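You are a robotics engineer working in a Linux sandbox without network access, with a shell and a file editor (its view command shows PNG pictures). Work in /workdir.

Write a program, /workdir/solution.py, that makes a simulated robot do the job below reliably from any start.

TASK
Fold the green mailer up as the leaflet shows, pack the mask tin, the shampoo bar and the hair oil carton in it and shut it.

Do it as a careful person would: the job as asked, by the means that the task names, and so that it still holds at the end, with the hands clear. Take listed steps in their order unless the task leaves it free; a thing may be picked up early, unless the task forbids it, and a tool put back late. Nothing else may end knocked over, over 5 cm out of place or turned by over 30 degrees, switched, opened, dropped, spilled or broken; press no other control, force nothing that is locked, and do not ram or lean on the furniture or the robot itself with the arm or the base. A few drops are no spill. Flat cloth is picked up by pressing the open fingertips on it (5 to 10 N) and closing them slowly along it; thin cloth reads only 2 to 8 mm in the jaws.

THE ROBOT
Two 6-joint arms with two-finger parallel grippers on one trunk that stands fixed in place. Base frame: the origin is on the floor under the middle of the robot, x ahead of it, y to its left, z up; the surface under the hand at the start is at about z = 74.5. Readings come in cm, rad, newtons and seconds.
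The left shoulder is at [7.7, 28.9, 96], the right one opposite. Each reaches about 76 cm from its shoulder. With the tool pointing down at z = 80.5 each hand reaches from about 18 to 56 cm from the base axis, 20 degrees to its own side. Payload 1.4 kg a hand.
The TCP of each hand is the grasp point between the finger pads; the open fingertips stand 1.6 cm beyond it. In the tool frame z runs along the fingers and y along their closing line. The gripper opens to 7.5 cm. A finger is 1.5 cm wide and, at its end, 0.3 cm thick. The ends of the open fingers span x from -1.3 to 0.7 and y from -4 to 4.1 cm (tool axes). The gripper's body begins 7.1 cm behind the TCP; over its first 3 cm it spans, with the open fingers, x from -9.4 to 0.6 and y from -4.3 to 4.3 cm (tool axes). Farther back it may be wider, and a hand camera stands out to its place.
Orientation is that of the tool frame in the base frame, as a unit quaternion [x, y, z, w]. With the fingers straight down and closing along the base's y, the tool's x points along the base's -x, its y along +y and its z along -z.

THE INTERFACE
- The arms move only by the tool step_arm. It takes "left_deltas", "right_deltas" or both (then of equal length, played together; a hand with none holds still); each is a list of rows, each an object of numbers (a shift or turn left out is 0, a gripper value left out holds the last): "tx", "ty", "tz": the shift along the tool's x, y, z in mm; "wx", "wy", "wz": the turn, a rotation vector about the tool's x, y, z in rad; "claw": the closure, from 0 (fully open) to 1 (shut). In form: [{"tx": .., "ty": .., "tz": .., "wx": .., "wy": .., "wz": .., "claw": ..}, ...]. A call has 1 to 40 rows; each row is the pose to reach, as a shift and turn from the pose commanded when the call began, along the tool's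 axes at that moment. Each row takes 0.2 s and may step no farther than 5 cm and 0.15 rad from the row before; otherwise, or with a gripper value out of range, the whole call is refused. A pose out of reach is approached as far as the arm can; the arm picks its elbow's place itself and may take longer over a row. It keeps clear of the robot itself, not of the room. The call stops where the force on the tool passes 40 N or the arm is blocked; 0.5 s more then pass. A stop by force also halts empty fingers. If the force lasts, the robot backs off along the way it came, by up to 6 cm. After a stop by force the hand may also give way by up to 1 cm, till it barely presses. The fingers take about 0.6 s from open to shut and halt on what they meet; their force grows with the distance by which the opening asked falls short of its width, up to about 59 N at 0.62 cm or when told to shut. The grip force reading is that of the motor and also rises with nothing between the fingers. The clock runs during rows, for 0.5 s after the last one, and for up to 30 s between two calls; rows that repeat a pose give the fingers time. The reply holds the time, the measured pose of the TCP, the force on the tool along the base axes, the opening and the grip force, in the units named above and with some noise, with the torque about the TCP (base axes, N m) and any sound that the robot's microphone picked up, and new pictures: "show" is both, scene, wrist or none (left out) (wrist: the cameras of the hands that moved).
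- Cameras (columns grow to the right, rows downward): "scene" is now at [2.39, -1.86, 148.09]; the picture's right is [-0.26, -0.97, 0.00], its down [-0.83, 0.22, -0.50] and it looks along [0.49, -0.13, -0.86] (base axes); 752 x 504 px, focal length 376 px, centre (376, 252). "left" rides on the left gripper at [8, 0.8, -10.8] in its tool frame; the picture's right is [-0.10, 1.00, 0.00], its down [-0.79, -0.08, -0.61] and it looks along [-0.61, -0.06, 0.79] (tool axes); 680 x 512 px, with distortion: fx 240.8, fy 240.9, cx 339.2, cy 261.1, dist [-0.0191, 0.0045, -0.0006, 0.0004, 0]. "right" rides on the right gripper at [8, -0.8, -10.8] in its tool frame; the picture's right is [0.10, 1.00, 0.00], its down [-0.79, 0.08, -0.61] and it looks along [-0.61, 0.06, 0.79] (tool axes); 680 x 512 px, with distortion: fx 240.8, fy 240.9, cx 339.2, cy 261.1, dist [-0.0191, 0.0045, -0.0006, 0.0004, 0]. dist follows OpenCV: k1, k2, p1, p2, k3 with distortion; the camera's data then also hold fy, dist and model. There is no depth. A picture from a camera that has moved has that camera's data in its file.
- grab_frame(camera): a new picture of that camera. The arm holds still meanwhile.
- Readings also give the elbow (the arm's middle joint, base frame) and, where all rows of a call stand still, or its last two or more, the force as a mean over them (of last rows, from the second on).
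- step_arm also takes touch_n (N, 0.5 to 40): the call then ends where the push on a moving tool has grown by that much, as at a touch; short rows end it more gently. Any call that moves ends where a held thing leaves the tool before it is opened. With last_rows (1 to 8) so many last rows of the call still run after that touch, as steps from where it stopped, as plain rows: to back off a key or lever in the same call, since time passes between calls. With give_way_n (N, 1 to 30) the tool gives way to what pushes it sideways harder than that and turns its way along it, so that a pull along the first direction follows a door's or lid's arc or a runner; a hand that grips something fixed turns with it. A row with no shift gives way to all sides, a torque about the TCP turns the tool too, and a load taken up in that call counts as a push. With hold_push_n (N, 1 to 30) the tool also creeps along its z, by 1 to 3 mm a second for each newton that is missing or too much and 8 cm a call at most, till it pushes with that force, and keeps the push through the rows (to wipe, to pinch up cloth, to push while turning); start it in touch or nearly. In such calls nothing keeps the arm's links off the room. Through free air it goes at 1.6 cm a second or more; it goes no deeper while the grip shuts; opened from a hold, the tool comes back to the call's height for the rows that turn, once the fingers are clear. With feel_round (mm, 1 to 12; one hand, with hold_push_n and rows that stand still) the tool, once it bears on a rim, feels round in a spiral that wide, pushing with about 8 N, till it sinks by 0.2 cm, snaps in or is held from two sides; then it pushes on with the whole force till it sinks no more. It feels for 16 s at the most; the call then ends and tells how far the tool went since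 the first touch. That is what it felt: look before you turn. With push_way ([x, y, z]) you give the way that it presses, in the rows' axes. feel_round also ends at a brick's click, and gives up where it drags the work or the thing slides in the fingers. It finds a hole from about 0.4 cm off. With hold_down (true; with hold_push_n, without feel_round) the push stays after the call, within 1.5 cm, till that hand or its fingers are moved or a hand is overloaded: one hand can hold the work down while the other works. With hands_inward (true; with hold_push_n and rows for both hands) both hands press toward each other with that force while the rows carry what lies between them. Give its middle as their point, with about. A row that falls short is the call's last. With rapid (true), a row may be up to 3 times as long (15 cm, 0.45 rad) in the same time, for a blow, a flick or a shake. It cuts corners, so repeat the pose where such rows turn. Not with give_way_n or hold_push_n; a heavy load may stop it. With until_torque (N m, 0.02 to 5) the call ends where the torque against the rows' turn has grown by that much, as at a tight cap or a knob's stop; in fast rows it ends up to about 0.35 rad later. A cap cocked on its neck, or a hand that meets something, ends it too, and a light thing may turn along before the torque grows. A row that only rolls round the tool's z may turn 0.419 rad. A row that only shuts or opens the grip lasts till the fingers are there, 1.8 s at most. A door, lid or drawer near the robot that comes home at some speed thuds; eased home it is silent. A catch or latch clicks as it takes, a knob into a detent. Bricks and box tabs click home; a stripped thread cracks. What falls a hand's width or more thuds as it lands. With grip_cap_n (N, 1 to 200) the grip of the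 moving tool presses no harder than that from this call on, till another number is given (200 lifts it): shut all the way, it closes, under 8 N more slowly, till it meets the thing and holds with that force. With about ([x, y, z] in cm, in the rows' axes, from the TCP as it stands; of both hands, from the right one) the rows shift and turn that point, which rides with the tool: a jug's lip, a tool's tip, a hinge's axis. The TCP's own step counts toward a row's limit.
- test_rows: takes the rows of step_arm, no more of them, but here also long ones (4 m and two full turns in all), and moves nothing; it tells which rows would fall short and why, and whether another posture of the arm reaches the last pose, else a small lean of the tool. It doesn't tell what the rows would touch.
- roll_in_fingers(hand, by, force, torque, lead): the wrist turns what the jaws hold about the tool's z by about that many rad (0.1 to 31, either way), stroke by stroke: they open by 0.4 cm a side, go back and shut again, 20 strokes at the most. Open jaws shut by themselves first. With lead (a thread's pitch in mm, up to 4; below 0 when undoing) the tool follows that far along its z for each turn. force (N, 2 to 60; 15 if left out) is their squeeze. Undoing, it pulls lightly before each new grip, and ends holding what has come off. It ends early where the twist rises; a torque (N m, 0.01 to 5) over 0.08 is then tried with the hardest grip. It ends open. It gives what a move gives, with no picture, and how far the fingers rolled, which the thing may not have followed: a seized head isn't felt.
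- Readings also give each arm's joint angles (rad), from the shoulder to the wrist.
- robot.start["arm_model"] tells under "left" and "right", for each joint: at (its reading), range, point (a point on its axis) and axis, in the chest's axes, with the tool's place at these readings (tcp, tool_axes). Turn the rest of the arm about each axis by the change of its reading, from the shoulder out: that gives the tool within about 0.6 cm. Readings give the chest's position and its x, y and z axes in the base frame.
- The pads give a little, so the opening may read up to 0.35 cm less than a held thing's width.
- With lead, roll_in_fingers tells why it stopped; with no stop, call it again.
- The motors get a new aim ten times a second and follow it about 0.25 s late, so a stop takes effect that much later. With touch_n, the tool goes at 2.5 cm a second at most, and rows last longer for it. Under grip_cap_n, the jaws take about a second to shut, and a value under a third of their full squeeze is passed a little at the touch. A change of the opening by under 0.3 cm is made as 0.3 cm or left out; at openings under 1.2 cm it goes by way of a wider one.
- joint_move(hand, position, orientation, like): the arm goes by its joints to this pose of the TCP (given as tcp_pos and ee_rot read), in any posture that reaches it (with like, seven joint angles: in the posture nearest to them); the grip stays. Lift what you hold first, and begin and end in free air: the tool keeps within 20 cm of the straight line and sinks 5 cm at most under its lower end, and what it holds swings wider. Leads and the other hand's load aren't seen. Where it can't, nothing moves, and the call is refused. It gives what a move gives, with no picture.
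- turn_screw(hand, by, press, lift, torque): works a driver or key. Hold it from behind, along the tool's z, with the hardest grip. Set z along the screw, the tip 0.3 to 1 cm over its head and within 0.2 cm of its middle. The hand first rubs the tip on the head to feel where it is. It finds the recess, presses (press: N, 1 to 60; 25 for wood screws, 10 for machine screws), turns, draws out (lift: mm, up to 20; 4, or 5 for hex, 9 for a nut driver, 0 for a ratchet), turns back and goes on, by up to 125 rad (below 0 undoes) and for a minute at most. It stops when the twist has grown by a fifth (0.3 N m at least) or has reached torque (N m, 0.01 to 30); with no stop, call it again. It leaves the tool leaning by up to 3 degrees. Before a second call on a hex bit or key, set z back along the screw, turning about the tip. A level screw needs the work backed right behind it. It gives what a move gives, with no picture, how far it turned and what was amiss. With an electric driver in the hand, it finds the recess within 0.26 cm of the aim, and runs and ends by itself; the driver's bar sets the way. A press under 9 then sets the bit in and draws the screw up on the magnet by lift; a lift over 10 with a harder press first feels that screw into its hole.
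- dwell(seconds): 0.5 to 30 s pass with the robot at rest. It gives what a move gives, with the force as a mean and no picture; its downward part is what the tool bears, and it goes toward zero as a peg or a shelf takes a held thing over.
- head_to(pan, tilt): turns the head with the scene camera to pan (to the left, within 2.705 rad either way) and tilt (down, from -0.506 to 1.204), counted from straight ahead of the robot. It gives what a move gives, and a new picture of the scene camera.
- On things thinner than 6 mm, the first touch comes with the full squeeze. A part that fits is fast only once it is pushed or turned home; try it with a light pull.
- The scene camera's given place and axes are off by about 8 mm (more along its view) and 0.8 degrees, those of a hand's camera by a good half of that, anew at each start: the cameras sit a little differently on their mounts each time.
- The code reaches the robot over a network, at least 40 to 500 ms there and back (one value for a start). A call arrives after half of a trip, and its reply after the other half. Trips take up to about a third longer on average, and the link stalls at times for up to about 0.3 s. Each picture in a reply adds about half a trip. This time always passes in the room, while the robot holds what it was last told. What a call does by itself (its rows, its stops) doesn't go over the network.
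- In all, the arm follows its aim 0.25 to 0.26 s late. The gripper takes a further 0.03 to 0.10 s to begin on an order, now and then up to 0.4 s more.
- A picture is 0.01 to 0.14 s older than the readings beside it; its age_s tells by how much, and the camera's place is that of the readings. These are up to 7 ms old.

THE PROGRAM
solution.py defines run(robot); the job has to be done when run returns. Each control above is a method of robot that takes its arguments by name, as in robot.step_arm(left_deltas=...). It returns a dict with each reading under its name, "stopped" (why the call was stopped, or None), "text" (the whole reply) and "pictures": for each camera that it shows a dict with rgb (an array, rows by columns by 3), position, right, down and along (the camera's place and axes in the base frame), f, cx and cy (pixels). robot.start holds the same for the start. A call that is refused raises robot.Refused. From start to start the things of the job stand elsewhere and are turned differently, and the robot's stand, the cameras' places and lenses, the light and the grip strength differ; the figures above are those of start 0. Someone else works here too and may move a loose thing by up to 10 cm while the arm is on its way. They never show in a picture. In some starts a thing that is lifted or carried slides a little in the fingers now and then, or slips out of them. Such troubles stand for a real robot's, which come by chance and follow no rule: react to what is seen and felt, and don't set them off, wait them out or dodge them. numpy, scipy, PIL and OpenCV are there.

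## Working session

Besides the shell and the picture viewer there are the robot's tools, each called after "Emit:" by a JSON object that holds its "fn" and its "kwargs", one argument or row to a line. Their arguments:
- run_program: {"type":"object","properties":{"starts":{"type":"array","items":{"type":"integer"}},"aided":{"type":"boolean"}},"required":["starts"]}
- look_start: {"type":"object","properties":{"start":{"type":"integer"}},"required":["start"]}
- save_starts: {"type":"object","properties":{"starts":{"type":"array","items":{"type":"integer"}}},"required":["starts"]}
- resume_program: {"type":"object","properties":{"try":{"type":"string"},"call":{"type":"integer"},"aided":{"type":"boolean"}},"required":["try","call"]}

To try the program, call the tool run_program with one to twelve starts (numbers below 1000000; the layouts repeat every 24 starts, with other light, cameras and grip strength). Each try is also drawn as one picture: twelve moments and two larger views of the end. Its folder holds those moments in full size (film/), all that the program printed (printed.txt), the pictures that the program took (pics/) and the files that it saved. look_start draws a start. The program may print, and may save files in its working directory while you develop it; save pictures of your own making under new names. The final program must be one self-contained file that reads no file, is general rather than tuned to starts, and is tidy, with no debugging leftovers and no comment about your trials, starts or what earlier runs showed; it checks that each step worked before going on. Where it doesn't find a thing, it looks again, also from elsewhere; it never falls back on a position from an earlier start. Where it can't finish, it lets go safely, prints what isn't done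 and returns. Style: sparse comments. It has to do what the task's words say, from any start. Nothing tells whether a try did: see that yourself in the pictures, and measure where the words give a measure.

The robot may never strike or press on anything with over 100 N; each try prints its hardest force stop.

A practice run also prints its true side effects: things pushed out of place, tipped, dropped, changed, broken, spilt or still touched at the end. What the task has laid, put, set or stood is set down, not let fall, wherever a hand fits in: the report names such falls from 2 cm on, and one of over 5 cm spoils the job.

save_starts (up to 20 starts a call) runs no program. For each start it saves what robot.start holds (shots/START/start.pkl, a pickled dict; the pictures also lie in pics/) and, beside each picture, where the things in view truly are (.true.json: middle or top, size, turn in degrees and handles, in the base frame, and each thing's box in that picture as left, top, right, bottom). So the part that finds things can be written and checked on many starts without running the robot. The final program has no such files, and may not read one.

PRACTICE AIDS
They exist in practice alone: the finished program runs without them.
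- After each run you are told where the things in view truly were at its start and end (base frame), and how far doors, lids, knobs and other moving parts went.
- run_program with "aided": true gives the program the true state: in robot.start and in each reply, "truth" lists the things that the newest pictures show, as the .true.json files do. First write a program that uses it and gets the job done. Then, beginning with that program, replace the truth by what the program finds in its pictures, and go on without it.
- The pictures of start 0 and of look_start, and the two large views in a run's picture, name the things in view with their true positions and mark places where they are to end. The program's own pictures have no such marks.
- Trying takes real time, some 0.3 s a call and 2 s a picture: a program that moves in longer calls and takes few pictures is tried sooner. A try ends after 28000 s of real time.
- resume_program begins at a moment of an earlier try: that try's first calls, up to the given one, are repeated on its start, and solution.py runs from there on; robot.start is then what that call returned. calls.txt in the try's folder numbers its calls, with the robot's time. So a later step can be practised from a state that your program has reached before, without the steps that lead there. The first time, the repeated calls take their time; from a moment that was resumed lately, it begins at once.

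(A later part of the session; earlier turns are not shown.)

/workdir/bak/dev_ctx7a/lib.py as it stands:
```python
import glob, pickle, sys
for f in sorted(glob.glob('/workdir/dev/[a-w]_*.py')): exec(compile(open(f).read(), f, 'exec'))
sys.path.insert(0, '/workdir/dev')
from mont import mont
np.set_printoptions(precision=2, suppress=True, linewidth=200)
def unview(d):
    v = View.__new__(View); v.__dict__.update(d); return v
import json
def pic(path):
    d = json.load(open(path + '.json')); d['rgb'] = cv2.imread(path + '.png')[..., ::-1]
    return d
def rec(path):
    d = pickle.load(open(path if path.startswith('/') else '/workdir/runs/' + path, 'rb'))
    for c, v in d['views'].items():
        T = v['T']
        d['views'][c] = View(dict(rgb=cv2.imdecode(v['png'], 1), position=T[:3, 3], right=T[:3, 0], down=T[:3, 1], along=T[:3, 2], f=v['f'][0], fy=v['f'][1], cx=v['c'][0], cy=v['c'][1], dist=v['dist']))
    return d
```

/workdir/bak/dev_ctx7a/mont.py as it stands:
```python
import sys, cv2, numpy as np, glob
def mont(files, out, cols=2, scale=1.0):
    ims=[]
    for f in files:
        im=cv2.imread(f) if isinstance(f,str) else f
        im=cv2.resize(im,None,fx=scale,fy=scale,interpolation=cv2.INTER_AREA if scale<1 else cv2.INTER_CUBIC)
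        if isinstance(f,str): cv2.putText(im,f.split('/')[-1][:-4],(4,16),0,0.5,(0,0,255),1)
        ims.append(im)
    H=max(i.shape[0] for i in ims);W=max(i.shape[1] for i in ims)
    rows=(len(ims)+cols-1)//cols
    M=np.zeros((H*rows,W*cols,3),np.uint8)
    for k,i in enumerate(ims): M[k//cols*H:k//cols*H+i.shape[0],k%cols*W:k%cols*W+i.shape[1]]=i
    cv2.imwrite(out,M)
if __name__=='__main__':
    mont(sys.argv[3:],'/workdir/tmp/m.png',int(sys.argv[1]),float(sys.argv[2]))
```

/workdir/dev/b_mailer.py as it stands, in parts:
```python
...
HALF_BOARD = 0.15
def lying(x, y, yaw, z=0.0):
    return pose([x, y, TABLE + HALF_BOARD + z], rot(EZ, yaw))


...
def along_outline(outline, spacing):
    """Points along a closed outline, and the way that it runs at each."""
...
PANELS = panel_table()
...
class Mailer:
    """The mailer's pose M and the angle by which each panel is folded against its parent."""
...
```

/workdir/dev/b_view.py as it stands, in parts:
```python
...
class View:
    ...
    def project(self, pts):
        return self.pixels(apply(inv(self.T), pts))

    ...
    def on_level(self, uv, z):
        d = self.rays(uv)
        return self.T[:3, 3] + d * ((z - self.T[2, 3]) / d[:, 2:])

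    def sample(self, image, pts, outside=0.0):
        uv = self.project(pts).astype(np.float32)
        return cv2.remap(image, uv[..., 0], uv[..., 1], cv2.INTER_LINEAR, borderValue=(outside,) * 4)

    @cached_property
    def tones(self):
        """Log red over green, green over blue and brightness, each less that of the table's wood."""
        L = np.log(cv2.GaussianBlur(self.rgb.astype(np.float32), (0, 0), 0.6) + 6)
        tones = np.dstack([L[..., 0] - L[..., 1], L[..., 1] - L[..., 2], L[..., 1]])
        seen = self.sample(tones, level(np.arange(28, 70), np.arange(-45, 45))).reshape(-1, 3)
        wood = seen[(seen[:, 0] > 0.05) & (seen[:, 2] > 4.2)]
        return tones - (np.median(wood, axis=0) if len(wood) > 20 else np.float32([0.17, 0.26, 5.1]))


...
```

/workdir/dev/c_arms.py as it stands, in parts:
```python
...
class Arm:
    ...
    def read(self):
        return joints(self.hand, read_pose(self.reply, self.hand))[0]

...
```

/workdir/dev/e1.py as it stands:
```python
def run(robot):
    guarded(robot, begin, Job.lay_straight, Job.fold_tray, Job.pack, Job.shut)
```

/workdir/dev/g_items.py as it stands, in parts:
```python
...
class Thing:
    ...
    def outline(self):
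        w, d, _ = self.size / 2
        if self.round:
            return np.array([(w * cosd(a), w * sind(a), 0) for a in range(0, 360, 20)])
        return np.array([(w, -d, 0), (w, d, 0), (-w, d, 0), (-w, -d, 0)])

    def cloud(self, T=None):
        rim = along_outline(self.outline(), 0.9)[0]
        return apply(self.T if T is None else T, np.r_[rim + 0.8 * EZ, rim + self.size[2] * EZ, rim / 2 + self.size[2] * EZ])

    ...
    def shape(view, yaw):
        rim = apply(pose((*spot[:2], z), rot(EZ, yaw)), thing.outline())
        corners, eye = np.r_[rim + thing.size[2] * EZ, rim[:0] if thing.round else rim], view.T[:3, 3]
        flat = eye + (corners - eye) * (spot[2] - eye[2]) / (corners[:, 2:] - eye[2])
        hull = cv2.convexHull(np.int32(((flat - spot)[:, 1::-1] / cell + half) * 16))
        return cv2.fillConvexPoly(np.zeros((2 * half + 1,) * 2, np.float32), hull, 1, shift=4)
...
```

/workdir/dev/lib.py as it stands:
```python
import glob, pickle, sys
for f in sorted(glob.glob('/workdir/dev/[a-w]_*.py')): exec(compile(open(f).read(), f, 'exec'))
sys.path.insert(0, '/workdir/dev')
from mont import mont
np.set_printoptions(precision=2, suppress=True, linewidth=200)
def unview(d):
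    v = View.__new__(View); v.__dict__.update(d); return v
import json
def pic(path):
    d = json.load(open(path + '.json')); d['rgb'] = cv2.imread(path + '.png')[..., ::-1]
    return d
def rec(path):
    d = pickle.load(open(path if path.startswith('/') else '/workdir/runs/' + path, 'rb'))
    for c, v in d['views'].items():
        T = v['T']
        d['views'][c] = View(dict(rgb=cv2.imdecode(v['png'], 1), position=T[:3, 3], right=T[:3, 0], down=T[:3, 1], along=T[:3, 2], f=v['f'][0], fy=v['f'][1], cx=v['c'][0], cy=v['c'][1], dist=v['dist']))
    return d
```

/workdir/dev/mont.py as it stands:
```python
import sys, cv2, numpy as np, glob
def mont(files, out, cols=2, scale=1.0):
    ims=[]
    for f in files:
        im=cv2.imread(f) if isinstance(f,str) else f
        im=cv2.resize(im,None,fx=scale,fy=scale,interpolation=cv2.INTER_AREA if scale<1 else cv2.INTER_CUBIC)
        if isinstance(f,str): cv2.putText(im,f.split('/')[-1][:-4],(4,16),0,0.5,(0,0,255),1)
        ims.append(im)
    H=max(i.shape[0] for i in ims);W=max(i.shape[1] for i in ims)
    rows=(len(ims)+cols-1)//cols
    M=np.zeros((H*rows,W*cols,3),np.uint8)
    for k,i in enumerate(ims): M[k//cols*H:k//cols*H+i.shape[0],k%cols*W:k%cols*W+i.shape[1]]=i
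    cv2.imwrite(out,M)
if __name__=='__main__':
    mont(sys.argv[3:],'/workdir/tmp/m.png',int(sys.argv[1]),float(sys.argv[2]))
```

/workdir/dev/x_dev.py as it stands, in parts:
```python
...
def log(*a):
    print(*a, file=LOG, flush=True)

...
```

```bash
cd /workdir; cp -r dev bak/dev_ctx8a; cut -c1-170 runs/059_start1/log.txt | grep -v "^   cp"; echo; tail -22 runs/059_start19/log.txt | cut -c1-200
```

```text
calibration [45.59  3.24] 42.68775702408327 0.48 [14, 14]
table 19.0 70.5 -49.0 69.5
      things tin [ 45.8 -20.8] e[-0.2 -0. ] bar [31.9 40.2] e[0.2 0.2] carton [53.5 26.4] e[ 0.3 -0. ]
== set the hair oil carton aside 111.2
aside hair oil carton left -15 [48. 47.]
   seen hair oil carton [-0.1 -0.1] 2
   taken l err [-0.1 -0.1 -0.1] F [-0. -0.  1.] w 2.38 
   over l err [ 0.1  0.1 -0.1] F [-0. -0.  0.] w 2.38 
      held off [-0.   0.3  0.1] tilt 0
   down l err [ 0.  -0.2 -0.1] F [ 0.  0. -2.] w 2.38 
   seen hair oil carton [ 0.1 -0.1] 0
      obs4 [46.8, 2.9] 42.0 
      things tin [ 45.8 -20.8] e[-0.2 -0. ] bar [31.9 40.2] e[0.2 0.2] carton [48.1 46.9] e[0.3 0. ]
== set the mask tin aside 155.1
aside mask tin right -30 [ 49.5 -40. ]
   seen mask tin [-0.2  0.3] 0
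   taken r err [ 0.1 -0.2 -0.1] F [-0.  0.  1.] w 5.38 
   over r err [-0. -0. -0.] F [-0.  0.  0.] w 5.38 
      held off [ 0.4 -0.1  0. ] tilt 0
   down r err [ 0.   0.5 -0.1] F [ 0. -1. -3.] w 5.38 
   seen mask tin [-0.   0.2] 0
      obs8 [46.8, 2.9] 42.0 
      things tin [ 49.5 -39.8] e[-0.3  0.1] bar [31.9 40.2] e[0.2 0.2] carton [48.1 46.9] e[0.3 0. ]
== lay the blank straight 197.2
   slide (9, np.float64(10.063257039071988), {'left': array([11.  , 18.  ,  0.15]), 'right': array([-12.  ,  -8.8 ,   0.15])})
   dragged l err [-0.8  1.   0.2] F [ 1. -1. -8.] w 0.0 
   dragged r err [ 0.7  0.2 -0.1] F [-1. -0. -4.] w 0.0 
      obs10 [45.1, -4.6] 7.0 
== lay the blank straight 227.4
   slide (9, np.float64(10.063257039071988), {'left': array([11.  , 18.  ,  0.15]), 'right': array([-12.  ,  -8.8 ,   0.15])})
   dragged l err [-0.6  0.9  0.2] F [ 2. -1. -9.] w 0.0 
   dragged r err [ 0.5 -0.1 -0.1] F [-1.  0. -5.] w 0.0 
      obs12 [44.6, -4.9] 2.0 
== lift the front wall 252.2
   flick r err [-0.2 -0.2 -0.1] F [ 0. 14. -1.] w 1.62 
      obs14 [44.7, -5.1] 2.0 FW=10
== raise the front wall 285.6
   raise r err [ 0.   0.1 -0.2] F [-0.  4.  1.] w 2.54 
      obs16 [44.7, -5.1] 2.0 FW=42
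== fold the back wall up 318.5
   back l err [-0.1 -0.4 -0.1] F [-0. -3. -3.] w 0.0 
      over [44.7, -5.3] 2.0 BW=136 FW=22 LBE=-2 RBE=-2
      obs18 [44.7, -5.3] 1.0 BW=77 FW=31
== fold the front wall up 378.2
      obs20 [45.0, -5.2] 1.0 BW=74 FW=59
== turn the mailer to the front 407.1
      obs22 [44.3, -0.2] -59.0 
== turn the mailer to the front 428.2
      obs24 [44.1, 2.8] -90.0 
== fold the ears in 447.0
      obs26 [44.1, 2.8] -90.0 BW=70 FW=85
   ear l err [-0.2  0.9  0.6] F [ 2.  2. -1.] w 0.0 
      over [44.1, 2.8] -90.0 BW=58 LBE=146
   ear l err [ 0.2 -0.7 -0.2] F [ 0. -1.  0.] w 0.0 
      over [44.1, 2.8] -90.0 LBE=85 LFE=161
      obs27 [44.0, 2.8] -90.0 FW=60 LFE=94
== fold the ears in 517.5
      obs29 [44.1, 2.8] -90.0 BW=60 FW=85
   ear r err [-0.   0.3  0.1] F [ 0. -0.  0.] w 0.0 
      over [44.1, 2.8] -90.0 BW=58 RBE=149
   ear r err [-0.1 -0.9 -0.3] F [ 0. -1.  1.] w 0.0 
      over [44.1, 2.8] -90.0 RBE=87 RFE=159
      obs30 [44.0, 2.8] -90.0 FW=60 RFE=93
== roll a side wall in 589.9
      obs32 [43.9, 2.8] -89.0 BW=88 LBE=89
   ears r err [0.2 0.3 0.3] F [-0.  0. -1.] w 0.2 
      obs34 [43.9, 2.7] -89.0 FW=87 LBE=85 RBE=90 RFE=90
      obs35 [43.9, 2.7] -88.0 LBE=90 LIW=12 LOW=90 LWT=14
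   upper l err [0.  0.1 0.3] F [-1.  0. -1.] w 3.2 
      upper [43.9, 2.6] -88.0 LFE=90 LIW=54 LWT=98
   12 l err [-0.1 -0.1  0.3] F [ -0.   1. -13.] w 2.01 
      lock [44.6, 2.8] -92.0 LIW=87 LWT=81 RBE=88 RFE=87
   16 l err [-0.1 -0.1  0.3] F [ -0.   2. -17.] w 1.91 
      lock [44.6, 2.8] -92.0 LIW=90 LWT=79
   20 l err [-0.1 -0.   0.4] F [ -0.   2. -21.] w 1.85 
      lock [44.6, 2.8] -92.0 LIW=92
   22 l err [-0.3 -0.1  0.4] F [  1.   2. -25.] w 1.35 
      lock [44.6, 2.8] -92.0 LIW=108 LWT=69
EXTRA 685.7 heard click, click
   22 l err [-0.2 -0.2  0.2] F [  1.   1. -25.] w 1.35 
      lock [44.6, 2.8] -92.0 LIW=87 LWT=92
      obs36 [44.3, 2.7] -91.0 
== roll a side wall in 701.2
      obs38 [44.4, 2.3] -91.0 
      obs39 [44.6, 2.5] -90.0 tilt 1 RBE=90 RFE=90 RIW=10 ROW=90 RWT=11
   upper r err [-0.3  0.2  0.3] F [ 1. -0. -1.] w 3.46 
      upper [44.7, 2.5] -90.0 RIW=54 RWT=98
EXTRA 741.0 heard click, click
   12 r err [ 0.1 -0.1  0.1] F [  0.   0. -12.] w 1.29 
      lock [44.9, 2.7] -89.0 RIW=93 RWT=87
      obs40 [44.9, 2.7] -89.0 FW=89
== pack the mask tin 754.4
   seen mask tin [-0.1 -0.2] 0
   taken r err [-0.2 -0.2 -0.4] F [-0.  0.  2.] w 5.38 
   over r err [-0.  -0.  -0.1] F [ 0.  0. -0.] w 5.38 
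      held off [0.  0.2 0.2] tilt 0
   down r err [ 0.  -0.3 -0.3] F [ 0.  0. -2.] w 5.38 
VISION FAIL mask tin rec 43 1 None [43.76  5.72 76.  ]
   seen mask tin [-0.24 -0.31] 0
      obs44 [44.9, 2.7] -89.0 
      things tin [43.8  5.7] e[0. 0.] bar [31.9 40.2] e[0.2 0.2] carton [48.1 46.9] e[0.3 0. ]
== pack the shampoo bar 799.9
   seen shampoo bar [-0.1  0.1] 2
   taken l err [-0.  -0.  -0.3] F [-0. -0.  2.] w 3.96 
   over l err [-0.3 -0.3  0.2] F [ 0.  0. -0.] w 3.96 
      held off [ 0.1 -0.1  0.2] tilt 1
   down l err [-0.1  0.7 -0.2] F [-0. -0. -1.] w 3.96 
VISION FAIL shampoo bar rec 47 1 None [43.94 -0.38 75.8 ]
   seen shampoo bar [-0.27  0.34] 0
      obs48 [44.9, 2.7] -89.0 
      things tin [43.8  5.7] e[0. 0.] bar [43.9 -0.4] e[0. 0.] carton [48.1 46.9] e[0.3 0. ]
== pack the hair oil carton 862.7
   seen hair oil carton [-0.2  0.3] 0
   taken l err [-0.1 -0.2 -0.3] F [-1. -0.  2.] w 2.38 
   over l err [-0. -0. -0.] F [ 0. -0. -0.] w 2.38 
      held off [-0.2 -0.2  0.3] tilt 1
   down l err [-0.2  0.5 -0.2] F [ 0. -0. -1.] w 2.38 
   seen hair oil carton [0.6 0.4] 2
      obs53 [44.9, 2.6] -89.0 
      things tin [43.8  5.7] e[-0.1 -1.8] bar [43.9 -0.4] e[-0.3  1.5] carton [44.7  3.1] e[0.6 0.2]
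== fold a wing of the lid in 911.0
      obs55 [44.8, 2.6] -89.0 tilt 1 
   wing r err [0.6 0.7 0.1] F [-2. -1. -0.] w 1.39 
      held [44.7, 2.7] -89.0 tilt 1 BW=91 RLW=152 lid=2
      obs56 [44.6, 2.8] -89.0 RLW=88 lid=0
== fold a wing of the lid in 970.2
      obs58 [44.5, 2.8] -88.0 tilt 1 
STOP 998.2 stopped in row 21 (left hand): the held thing left the tool; the commanded pose is now the measured one
   wing l err [-0.5  0.7  0.2] F [ 1. -2. -0.] w 1.49 
      held [44.1, 2.7] -88.0 tilt 1 LLW=152 lid=3
      obs59 [44.2, 2.5] -87.0 LLW=90 lid=0
== fold the tuck flap in 1034.4
      obs61 [43.9, 2.5] -87.0 tilt 1 
   tuck r err [ 0.1 -0.1  0.2] F [-1.  1. -0.] w 0.2 
      over [44.0, 2.6] -86.0 BW=86 TF=97 lid=-8
      obs62 [43.6, 2.7] -86.0 TF=56 lid=0
== shut the lid 1087.1
   lid r err [ 0.1 -0.7 -0.6] F [-1.  0. -2.] w 4.36 
      lid [43.5, 2.7] -86.0 BW=91 TF=112 lid=73
   lid r err [ 0.3  0.  -0. ] F [-0. -1.  0.] w 6.17 
      lid [43.4, 2.7] -86.0 TF=102
      obs64 [43.4, 2.7] -86.0 lid=91
FINISHED 1135.7

   cp 221
== lift the front wall 330.7
TROUBLE a place is out of the left arm's reach
      obs32 [45.9, -9.1] -4.0 
      obs33 [45.9, -9.1] -4.0 
   cp 234
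== lift the front wall 343.4
TROUBLE a place is out of the left arm's reach
      obs35 [45.9, -9.1] -4.0 
      obs36 [45.9, -9.1] -4.0 
   cp 247
FAILED 356.2 Traceback (most recent call last):
  File "solution.py", line 1844, in guarded
    for step in steps: step(job)
                       ~~~~^^^^^
  File "solution.py", line 1691, in fold_tray
    until('lift the front wall', folded(6, 'front'), start_front_wall, tries=8)
    ~~~~~^^^^^^^^^^^^^^^^^^^^^^^^^^^^^^^^^^^^^^^^^^^^^^^^^^^^^^^^^^^^^^^^^^^^^^
  File "solution.py", line 1675, in until
    raise Trouble(f'could not {what}')
<run_path>.Trouble: could not lift the front wall
```

```bash
cd /workdir && cat > lg <<'E'
#!/bin/sh
# usage: lg run start [pattern]  -- compact log
f=runs/$1_start$2/log.txt
if [ -n "$3" ]; then grep -E "$3" $f | cut -c1-190; else grep -vE "^   (cp|slide|seen|taken|over . err|down|dragged)|held off|things |^aside" $f | cut -c1-150 | tr -s ' ' | awk '/^==/{printf "\n%s |", $0; next}{printf "%s;", $0}'; echo; fi
E
./lg 059 3 | tail -n +5; ./lg 059 9 | tail -n +5; ./lg 059 19 | head -8; ./lg 059 19 'table|calib'
```

```text
== lay the blank straight 259.8 | obs14 [41.0, -2.7] -38.0 ;
== lay the blank straight 297.0 | obs16 [42.6, -6.5] -11.0 ;
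== lay the blank straight 327.9 | obs18 [43.1, -7.6] -5.0 ;
== lift the front wall 357.3 | flick r err [-0.7 6.9 0.5] F [1. 3. 3.] w 1.5 ; obs20 [43.1, -7.7] -5.0 FW=7;
== raise the front wall 393.9 | raise r err [ 0. -0.2 -0.2] F [-0. 5. 1.] w 2.54 ; obs22 [43.1, -7.7] -5.0 FW=42;
== fold the back wall up 434.4 | back l err [ 0. -0.6 -0.2] F [-0. -3. -3.] w 0.0 ; over [43.2, -7.9] -5.0 BW=136 FW=23 LBE=-4 RBE=-4; obs24 [43.2, -7.9] -5.0 BW=78 FW=31 LBE=-1;
== fold the front wall up 499.1 | obs26 [43.2, -8.0] -5.0 BW=74 FW=60;
== turn the mailer to the front 533.5 | obs28 [43.3, -2.5] -62.0 ;
== turn the mailer to the front 560.5 | obs30 [43.4, 0.1] -91.0 RBE=-1;
== fold the ears in 581.5 | obs32 [43.6, 0.1] -90.0 BW=70 FW=85; ear l err [-0.1 0.9 0.5] F [ 1. 1. -1.] w 0.0 ; over [43.6, 0.0] -90.0 BW=58 LBE=144; ear l err [ 0.3 -0.9 -0.2] F [-0. -1. 1.] w 0.0 ; over [43.6, 0.0] -90.0 LBE=85 LFE=160; obs33 [43.6, 0.0] -90.0 LFE=94;
== fold the ears in 656.4 | obs35 [43.5, 0.1] -90.0 BW=61; ear r err [0.1 0.5 0.1] F [-0. 0. -0.] w 0.0 ; over [43.5, 0.1] -90.0 BW=58 RBE=151; ear r err [-0.1 -0.7 -0.1] F [-1. -0. -1.] w 0.0 ; over [43.5, 0.1] -90.0 RBE=89 RFE=157; obs36 [43.1, 0.3] -90.0 RFE=93;
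== roll a side wall in 740.6 | obs38 [43.5, 0.5] -88.0 BW=88 FW=60 LBE=88; ears r err [ 0.2 0.1 -0. ] F [ 0. -1. 1.] w 0.27 ; obs40 [43.6, 0.5] -88.0 tilt 1 FW=88 LBE=85 RFE=89; obs41 [43.4, 0.4] -88.0 tilt 1 LBE=90 LIW=10 LOW=90 LWT=12 RBE=91 RFE=91; upper l err [0.3 0.3 0.4] F [-1. 1. -2.] w 3.42 ; upper [43.3, 0.3] -87.0 LFE=89 LIW=52 LWT=98;EXTRA 833.1 heard click, click; 12 l err [-0.3 0. 0.2] F [ 1. 1. -15.] w 1.31 ; lock [43.9, 0.4] -91.0 LIW=89 LWT=90 RBE=88 RFE=88; obs42 [43.9, 0.5] -91.0 ;
== roll a side wall in 848.4 | obs44 [43.9, 0.5] -91.0 ; obs45 [44.4, 0.5] -90.0 LWT=92 RBE=90 RFE=90 RIW=10 ROW=90 RWT=12; upper r err [-0. 0.3 0.4] F [ 1. -0. -0.] w 3.39 ; upper [44.4, 0.5] -90.0 RIW=53 RWT=98; 12 r err [-0. 0. 0.3] F [ -1. 2. -14.] w 1.3 ; lock [44.6, 0.7] -89.0 RIW=109 RWT=69;EXTRA 899.5 heard click, click; 16 r err [-0.1 0. 0.1] F [ 0. 0. -17.] w 1.28 ; lock [44.6, 0.7] -89.0 RIW=91 RWT=89; obs46 [44.6, 0.6] -89.0 LWT=90;
== pack the mask tin 915.0 | obs50 [44.6, 0.6] -89.0 ;
== pack the shampoo bar 974.0 |VISION FAIL shampoo bar rec 53 1 None [45.62 -2.96 75.8 ]; obs54 [44.6, 0.6] -89.0 ;
== pack the hair oil carton 1044.2 | obs59 [44.6, 0.6] -89.0 ;
== fold a wing of the lid in 1097.6 | obs61 [44.5, 0.6] -89.0 tilt 1 ; wing r err [0.4 0.7 0. ] F [-1. -2. -0.] w 1.42 ; held [44.4, 0.7] -89.0 tilt 1 BW=91 RLW=154; obs62 [44.4, 0.7] -89.0 RLW=90;
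== fold a wing of the lid in 1159.9 | obs64 [44.5, 0.7] -89.0 tilt 1 ; wing l err [-0.7 1. 0.1] F [ 2. -2. -0.] w 1.3 ; held [44.4, 0.7] -89.0 tilt 1 FW=90 LLW=153 lid=2; obs65 [44.2, 0.5] -89.0 LLW=90 lid=0;
== fold the tuck flap in 1219.3 | obs67 [44.2, 0.5] -89.0 tilt 1 ; tuck r err [-0.2 -0.2 0.3] F [-1. 2. -1.] w 0.21 ; over [44.2, 0.5] -89.0 BW=86 FW=88 TF=100 lid=-10; obs68 [44.2, 0.5] -88.0 TF=58 lid=-1;
== shut the lid 1278.8 | lid r err [ 0.1 -0.4 -0.5] F [ 1. 0. -2.] w 4.34 ; lid [44.5, 0.5] -88.0 BW=91 FW=90 TF=113 lid=73; lid r err [0. 0.3 0.2] F [-0. -2. -2.] w 6.26 ; lid [44.0, 0.5] -89.0 TF=103 lid=70; obs70 [44.0, 0.5] -89.0 TF=88 lid=91;FINISHED 1338.2;
== lay the blank straight 241.9 | obs12 [43.6, -9.0] -43.0 ;
== lay the blank straight 278.1 | obs14 [45.4, -6.7] -10.0 ;
== lay the blank straight 308.8 | obs16 [45.3, -7.6] -6.0 ;
== lay the blank straight 337.4 | obs18 [45.2, -8.0] -3.0 ;
== lift the front wall 365.7 | flick r err [-0.3 0. 0.1] F [ 1. 14. -2.] w 1.62 ; obs20 [45.2, -8.0] -3.0 FW=11;
== raise the front wall 401.3 | raise r err [-0.2 -0.4 -0.5] F [0. 5. 1.] w 2.54 ; obs22 [45.2, -8.0] -3.0 FW=38;
== fold the back wall up 438.2 | back l err [-0. -0.5 -0. ] F [ 0. -3. -3.] w 0.0 ; over [45.3, -8.0] -4.0 BW=136 FW=22 LBE=-2 RBE=-2; obs24 [45.3, -8.0] -4.0 BW=77 FW=28;
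== fold the front wall up 501.2 | obs26 [45.4, -8.2] -4.0 BW=74 FW=59;
== turn the mailer to the front 534.0 | obs28 [44.9, -2.7] -62.0 ;
== turn the mailer to the front 558.8 | obs30 [44.9, 0.2] -91.0 ;
== fold the ears in 578.5 | obs32 [44.9, 0.1] -91.0 BW=68 FW=86; ear l err [-0.1 0.8 0.5] F [ 1. 2. -1.] w 0.0 ; over [44.9, 0.1] -91.0 BW=57 LBE=144; ear l err [ 0.1 -0.7 -0.1] F [ 0. -1. 0.] w 0.0 ; over [44.9, 0.1] -91.0 LBE=85 LFE=158; obs33 [44.7, 0.0] -91.0 LFE=93;
== fold the ears in 654.9 | obs35 [44.7, 0.0] -91.0 BW=61; ear r err [-0. 0.4 0.2] F [-0. 0. 0.] w 0.0 ; over [44.7, 0.0] -91.0 BW=57 RBE=148; ear r err [-0.2 -0.9 -0.2] F [ 0. -1. 1.] w 0.0 ; over [44.7, 0.0] -91.0 RBE=87 RFE=159; obs36 [44.6, 0.1] -91.0 RFE=93;
== roll a side wall in 731.9 | obs38 [44.9, 0.3] -89.0 BW=88 FW=59 LBE=89; ears r err [0.1 0.1 0.2] F [ 0. -0. 0.] w 0.22 ; obs40 [44.9, 0.2] -89.0 tilt 1 FW=88 LBE=85 RBE=89 RFE=89; obs41 [44.8, 0.1] -89.0 LBE=90 LIW=11 LOW=90 LWT=13 RBE=91 RFE=91; upper l err [0.2 0.2 0.2] F [-1. 1. -1.] w 3.4 ; upper [44.8, 0.1] -89.0 LFE=89 LIW=54 LWT=98;EXTRA 823.8 heard click, click; 12 l err [-0.1 -0.1 0.1] F [ 0. 1. -13.] w 1.3 ; lock [45.3, 0.2] -92.0 LIW=89 LWT=90 RBE=88 RFE=88; obs42 [45.3, 0.2] -92.0 RFE=86;
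== roll a side wall in 838.3 | obs44 [45.3, 0.2] -92.0 ; obs45 [45.4, 0.4] -91.0 LWT=92 RBE=90 RFE=90 RIW=10 ROW=90 RWT=11; upper r err [-0.3 0.2 0.4] F [ 1. 1. -2.] w 3.43 ; upper [45.4, 0.5] -91.0 RIW=54 RWT=98;EXTRA 882.1 heard click, click; 12 r err [-0. -0.2 0.1] F [ -1. 2. -13.] w 1.27 ; lock [45.6, 0.5] -90.0 RIW=94 RWT=86; obs46 [45.6, 0.7] -91.0 LWT=90 RIW=92 RWT=88;
== pack the mask tin 896.8 |VISION FAIL mask tin rec 49 1 None [45.01 3.18 76. ]; obs50 [45.6, 0.7] -91.0 ;
== pack the shampoo bar 948.4 |STOP 966.0 stopped in row 2 (left hand): the held thing left the tool; the commanded pose is now the measured one;TROUBLE stopped in row 2 (left hand): the held thing left the tool; the commanded pose is now the measured one; obs52 [45.6, 0.7] -91.0 ; obs53 [45.6, 0.7] -91.0 ;
== pack the shampoo bar 978.6 | obs57 [45.6, 0.7] -91.0 ;
== pack the hair oil carton 1046.5 | obs62 [45.6, 0.7] -91.0 ;
== fold a wing of the lid in 1102.2 | obs64 [45.6, 0.7] -90.0 tilt 1 ;STOP 1133.7 stopped in row 21 (right hand): the held thing left the tool; the commanded pose is now the measured one; wing r err [ 0.7 0.6 -0.1] F [-2. -2. -0.] w 1.35 ; held [45.3, 0.7] -90.0 BW=91 FW=90 RLW=152; obs65 [45.4, 0.7] -90.0 RLW=89;
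== fold a wing of the lid in 1163.0 | obs67 [45.3, 0.7] -90.0 tilt 1 ; wing l err [-0.8 0.8 -0.1] F [ 3. -1. 0.] w 1.35 ; held [45.2, 0.6] -90.0 tilt 2 LLW=148 lid=3; obs68 [45.0, 0.6] -90.0 LLW=87 lid=0;
== fold the tuck flap in 1219.7 | obs70 [44.7, 0.6] -89.0 ; tuck r err [-0.4 -0.3 0.3] F [ 0. -0. -0.] w 0.22 ; over [44.7, 0.6] -89.0 BW=86 TF=99 lid=-9; obs71 [44.6, 0.7] -88.0 TF=58 lid=-1;
== shut the lid 1276.5 | lid r err [ 0.3 -0.7 -0.8] F [-1. 4. -6.] w 4.16 ; lid [44.5, 0.6] -89.0 BW=91 LLW=89 TF=114 lid=74; lid r err [-0. 0.5 0.2] F [-1. -1. -2.] w 6.18 ; lid [44.4, 0.7] -89.0 TF=104 lid=69; obs73 [44.4, 0.7] -89.0 TF=88 lid=91;FINISHED 1331.3;
calibration [44.35 0.56] -75.61631080022639 0.58 [14, 14];table 28.0 82.0 -63.5 69.5;
== set the shampoo bar aside 100.3 | obs4 [46.1, -0.7] -76.0 ;
== lay the blank straight 143.4 | obs6 [45.6, -5.6] -34.0 ;
== lay the blank straight 177.2 | obs8 [45.3, -8.0] -15.0 ;
== lay the blank straight 204.4 | obs10 [45.8, -8.9] -8.0 ;
== lay the blank straight 227.9 | obs12 [45.9, -9.1] -4.0 ;
== lift the front wall 251.7 |TROUBLE a place is out of the left arm's reach; obs14 [45.9, -9.1] -4.0 ; obs15 [45.9, -9.1] -4.0 ;
== lift the front wall 264.2 |TROUBLE a place is out of the left arm's reach; obs17 [45.9, -9.1] -4.0 ; obs18 [45.9, -9.1] -4.0 ;
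calibration [44.35  0.56] -75.61631080022639 0.58 [14, 14]
table 28.0 82.0 -63.5 69.5
```

View /workdir/runs/059_start3/film.png

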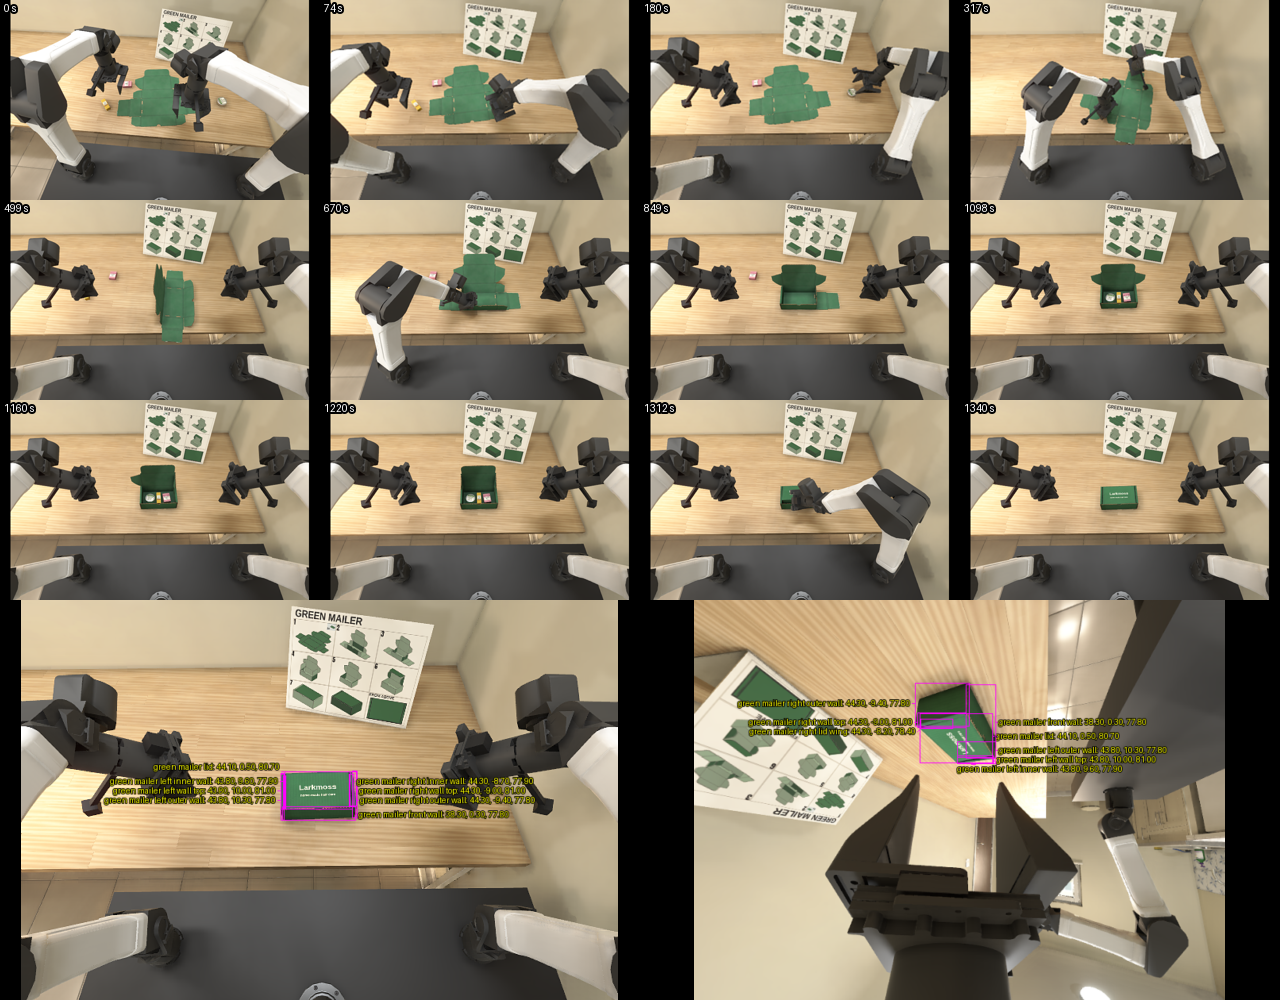

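```bash
cd /workdir && cat > dev/recs.py <<'E'
exec(open('/workdir/dev/lib.py').read())
def short(n): return ''.join(w[0] for w in n.split()[2:]).upper() if n != 'green mailer lid' else 'lid'
NAMES = dict(FW='front', BW='back', lid='lid', TF='tuck')
for c, s in (('L', -1), ('R', 1)):
    NAMES.update({c + 'OW': ('outer', s), c + 'WT': ('top', s), c + 'IW': ('inner', s), c + 'FE': ('front ear', s), c + 'BE': ('back ear', s), c + 'LW': ('wing', s)})
SHORT = {v: k for k, v in NAMES.items()}
def true_box(d):
    T, prior = d['truth'], Mailer(*d['prior']); m = T.get('green mailer')
    M = d['G'] @ lying(*m['centre'][:2], m['yaw']) if m else prior.M
    return Mailer(M, {**prior.angle, **{NAMES[short(t['name'])]: t['now'] for t in T.values() if 'now' in t}})
def crop(view, box, size=420, img=None, draw=None):
    uv = view.project(box.cloud()); lo, hi = np.clip(uv.min(0) - 12, 0, 750), np.clip(uv.max(0) + 12, 0, [view.rgb.shape[1], view.rgb.shape[0]])
    k = size / max((hi - lo).max(), 50); A = np.array([[k, 0, -k * lo[0]], [0, k, -k * lo[1]]])
    im = cv2.warpAffine(np.ascontiguousarray(view.rgb[..., ::-1]) if img is None else img, A, (size, size), flags=cv2.INTER_CUBIC)
    for pts, col in draw or []:
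        for p in (pts @ A[:, :2].T + A[:, 2]): cv2.circle(im, tuple(np.int32(np.clip(p, -9, 999) * 4)), 4, col, -1, shift=2)
    return im
E
cat > tmp/v1.py <<'E'
exec(open('/workdir/dev/recs.py').read())
ims = []
for n in sys.argv[2:]:
    d = rec(f'{sys.argv[1]}/rec_{int(n):03d}.pkl'); b = true_box(d)
    ims += [crop(v, b, 400) for v in d['views'].values()]
mont(ims, '/workdir/tmp/m.png', 3)
E
python3 tmp/v1.py 059_start1 14 30 59
```

```text
(no output)
```

View /workdir/tmp/m.png

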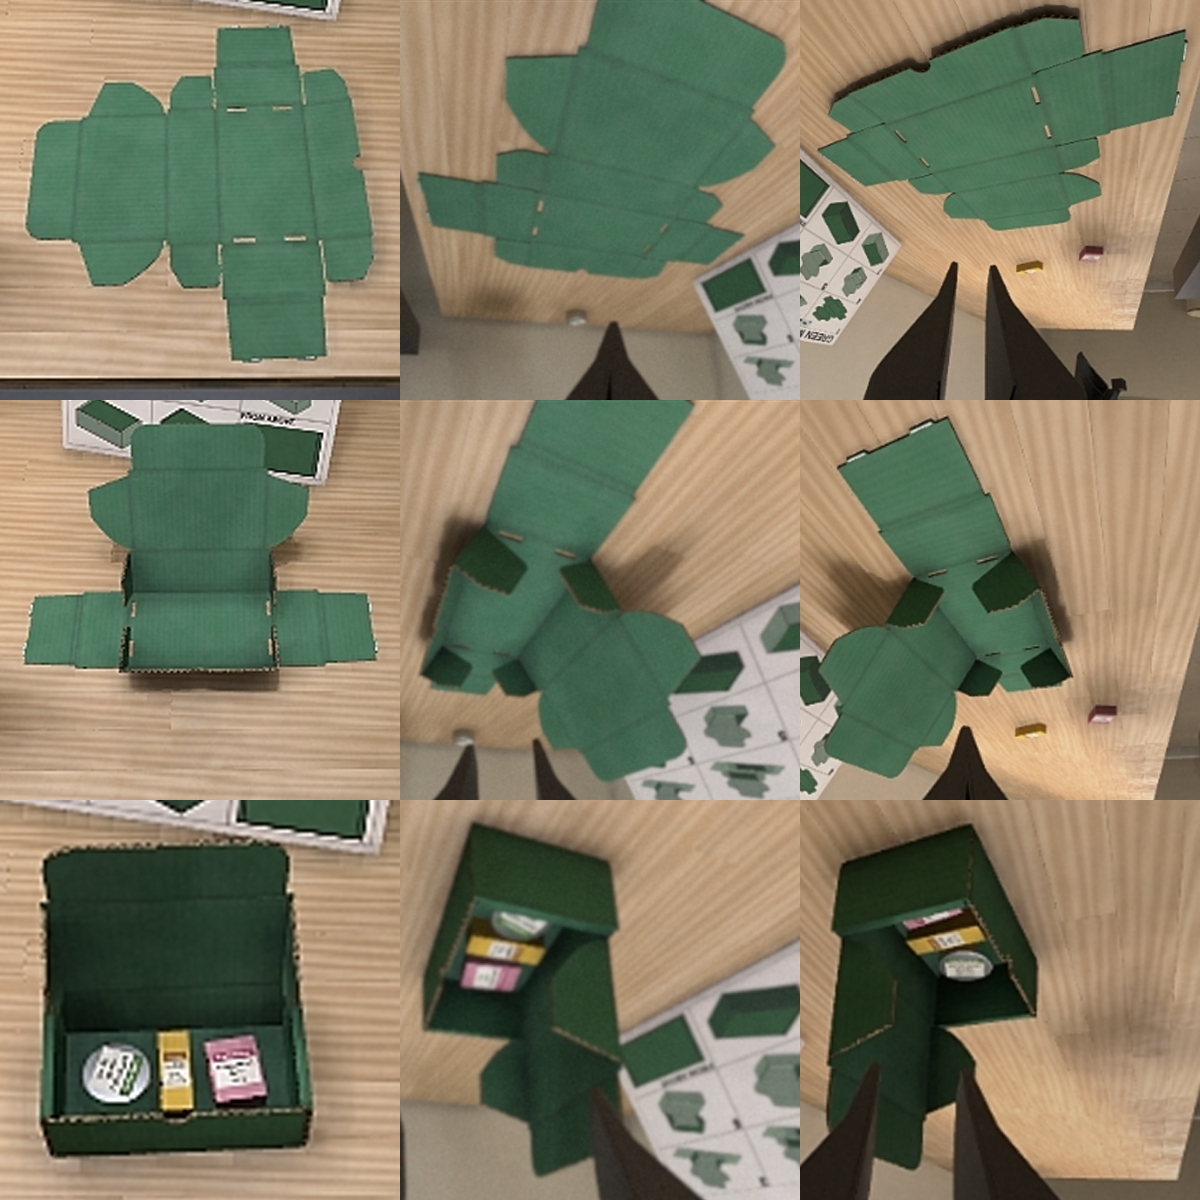

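```bash
cd /workdir && cat > dev/b_watch.py <<'E'


# ---------------------------------------------------------------- seeing the mailer at any stage

def flat_labels():
    labels = np.full((480, 430), 255, np.uint8)
    for k, panel in enumerate(PANELS.values()):
        cv2.fillPoly(labels, [np.int32((panel[3][:, 1::-1] + (13, 24)) * 160)], k, shift=4)
    return labels


def turns_with(name, crease):
    return name is not None and (name == crease or turns_with(PANELS[name][0], crease))


LABELS = flat_labels()
CREASES = [name for name in PANELS if name != 'base']
CARRIED = np.array([[turns_with(name, crease) for crease in CREASES] for name in PANELS])
RIMS = [along_outline(panel[3], 0.7) for panel in PANELS.values()]
RIM, RIM_WAY = (np.vstack(part) for part in zip(*RIMS))
RIM_PANEL = np.repeat(np.arange(len(PANELS)), [len(points) for points, _ in RIMS])


def placed_rims(box):
    """Each panel's frame in the base frame, and the points along all the outlines with the ways that they run."""
    frames = box.frames()
    F = box.M @ np.array([frames[name] for name in PANELS])
    R = F[RIM_PANEL, :3, :3]
    return F, (R @ RIM[..., None])[..., 0] + F[RIM_PANEL, :3, 3], (R @ RIM_WAY[..., None])[..., 0]


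def first_panels(F, eye, targets):
    """The panel that each line of sight meets first (-1 for none), and at what share of the way to its target."""
    origin, d = (eye - F[:, None, :3, 3]) @ F[:, :3, :3], (targets - eye) @ F[:, :3, :3]
    t = -origin[..., 2] / (d[..., 2] + 1e-12)
    i, j = (np.clip((origin[..., k] + t * d[..., k] + low) * 10 + 0.5, 0, LABELS.shape[k] - 1).astype(int) for k, low in enumerate((24, 13)))
    t[(LABELS[i, j] != np.arange(len(F))[:, None]) | (t < 0)] = np.inf
    return np.where(np.isinf(t.min(0)), -1, t.argmin(0)), t.min(0)


class Edges:
    """The mailer's edges that a view should show, and the evidence for each at offsets across it."""

    def __init__(self, view, rims, reach):
        (F, P, way), eye = rims, view.T[:3, 3]
        distance, normal = np.linalg.norm(P - eye, axis=1, keepdims=True), F[RIM_PANEL, :3, 2]
        facing = np.sign(((eye - P) * normal).sum(1, keepdims=True))
        out = facing * np.cross(way, eye - P)
        out *= np.maximum(0.3, 2 * distance / view.f[0]) / np.linalg.norm(out, axis=1, keepdims=True)
        (own, _), (beyond, share) = first_panels(F, eye, P - out), first_panels(F, eye, P + out)
        behind, alike = (share - 1) * distance[:, 0], np.abs((F[beyond, :3, 2] * normal).sum(1)) > 0.9
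        P = P + HALF_BOARD * facing * normal
        uv = view.project(P)
        along = view.project(P + 0.05 * way) - uv
        scale = np.linalg.norm(along, axis=1) / 0.05
        keep = ((own == RIM_PANEL) & (behind > np.where(alike, 1.5, -0.8)) & (scale > 1.5) & ((P - eye) @ view.T[:3, 2] > 4)
                & (uv > 8).all(1) & (uv < np.array(view.rgb.shape[1::-1]) - 8).all(1))
        self.P, self.uv, self.panel, self.outline, self.behind = P[keep], uv[keep], RIM_PANEL[keep], beyond[keep] < 0, behind[keep]
        self.length, along = np.minimum(scale[keep] / 6, 1.5), along[keep] / (0.05 * scale[keep, None])
        self.across = along[:, ::-1] * [-1, 1] * facing[keep]
        self.offsets = np.arange(-reach, reach + 1.0)
        spots = np.float32(self.uv[:, None] + np.arange(-reach - 4, reach + 5)[:, None] * self.across[:, None])
        strips = np.zeros(spots.shape[:2] + (4,), np.float32)
        for k in (-2, 0, 2) if keep.any() else ():
            strips += cv2.remap(view.features, spots + np.float32(k * along[:, None]), None, cv2.INTER_LINEAR) / 3
        inner, outer, step = strips[:, :-8], strips[:, 8:], strips[:, 3:-5] - strips[:, 5:-3]
        green = inner[..., 0] > 0.05
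        rim = step[..., 1] / (inner[..., 1].clip(0) / 6 + 4) * (outer[..., 0] < 0.04)
        fold = np.linalg.norm(step[..., 2:], axis=-1) / 0.16 * ((outer[..., 0] > 0.02) | (outer[..., 0] < -0.03))
        self.evidence = green * np.where(self.outline[:, None], rim.clip(0), fold)
        self.hidden = (np.abs(strips[:, reach:reach + 9, 0] + 0.005) < 0.03).sum(1) + 9 * (strips[:, reach, 3] > 4.3) * 0 > 99

    def hits(self):
        """The likeliest offset of each edge, and how far it is to be trusted."""
        e, i = self.evidence, np.arange(len(self.P))
        peaks = np.minimum(e[:, 1:-1], 2) * ((e[:, 1:-1] >= e[:, :-2]) & (e[:, 1:-1] >= e[:, 2:]))
        k = (peaks * (1 - 0.6 * np.abs(self.offsets[1:-1]) / self.offsets[-1])).argmax(1) + 1
        a, b, c = e[i, k - 1], e[i, k], e[i, k + 1]
        return self.offsets[k] + np.clip(0.5 * (a - c) / (a - 2 * b + c - 1e-9), -0.5, 0.5), np.clip(2 * peaks[i, k - 1] - 1, 0, 1)
E
python3 - <<'E'
s = open('/workdir/dev/b_view.py').read()
s = s.replace('''    @cached_property
    def tones(self):''', '''    @cached_property
    def features(self):
        return cv2.GaussianBlur(np.dstack([self.tint, self.green, np.log(self.rgb[..., :2].astype(np.float32) + 10)]), (0, 0), 0.6)

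    @cached_property
    def tones(self):''')
open('/workdir/dev/b_view.py', 'w').write(s)
E
cat > tmp/v2.py <<'E'
exec(open('/workdir/dev/recs.py').read())
import time
ims = []
for n in sys.argv[2:]:
    d = rec(f'{sys.argv[1]}/rec_{int(n):03d}.pkl'); b = true_box(d)
    for v in d['views'].values():
        v.features; t0 = time.time(); E = Edges(v, placed_rims(b), 6); off, w = E.hits(); t1 = time.time()
        hit = E.uv + off[:, None] * E.across
        ims.append(crop(v, b, 420, draw=[(E.uv[w > 0], (255, 255, 255)), (E.uv[w == 0], (255, 0, 0)), (hit[(w > 0) & E.outline], (0, 0, 255)), (hit[(w > 0) & ~E.outline], (0, 255, 255))]))
        print(n, len(w), round(t1 - t0, 3), [(round(np.mean(w[m] > 0), 2), np.percentile(off[m & (w > 0)], [20, 50, 80]).round(1)) for m in (E.outline, ~E.outline) if (m & (w > 0)).any()])
mont(ims, '/workdir/tmp/m.png', 3)
E
python3 tmp/v2.py 059_start1 30 59 2>&1 | sed 's/np.float64//g; s/array//g'
```

```text
30 388 0.008 [((0.93), ([-0.3, -0. ,  0.3])), ((0.74), ([-0.9, -0. ,  0.3]))]
30 393 0.007 [((0.96), ([-1.2, -0.4,  0.4])), ((0.98), ([-0.9, -0.4,  0.4]))]
30 397 0.008 [((0.96), ([-1.7, -0.3,  1.3])), ((1.0), ([-1.1,  0.1,  0.9]))]
59 327 0.006 [((1.0), ([-0.4,  0.2,  0.6])), ((0.94), ([-0.6,  0. ,  2.1]))]
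59 350 0.008 [((0.9), ([-0.9, -0.3,  0.4])), ((0.95), ([-1.5, -0.2,  1.7]))]
59 346 0.006 [((0.88), ([-1.6, -0.2,  0.8])), ((0.89), ([-1.4, -0.3,  1.4]))]
```

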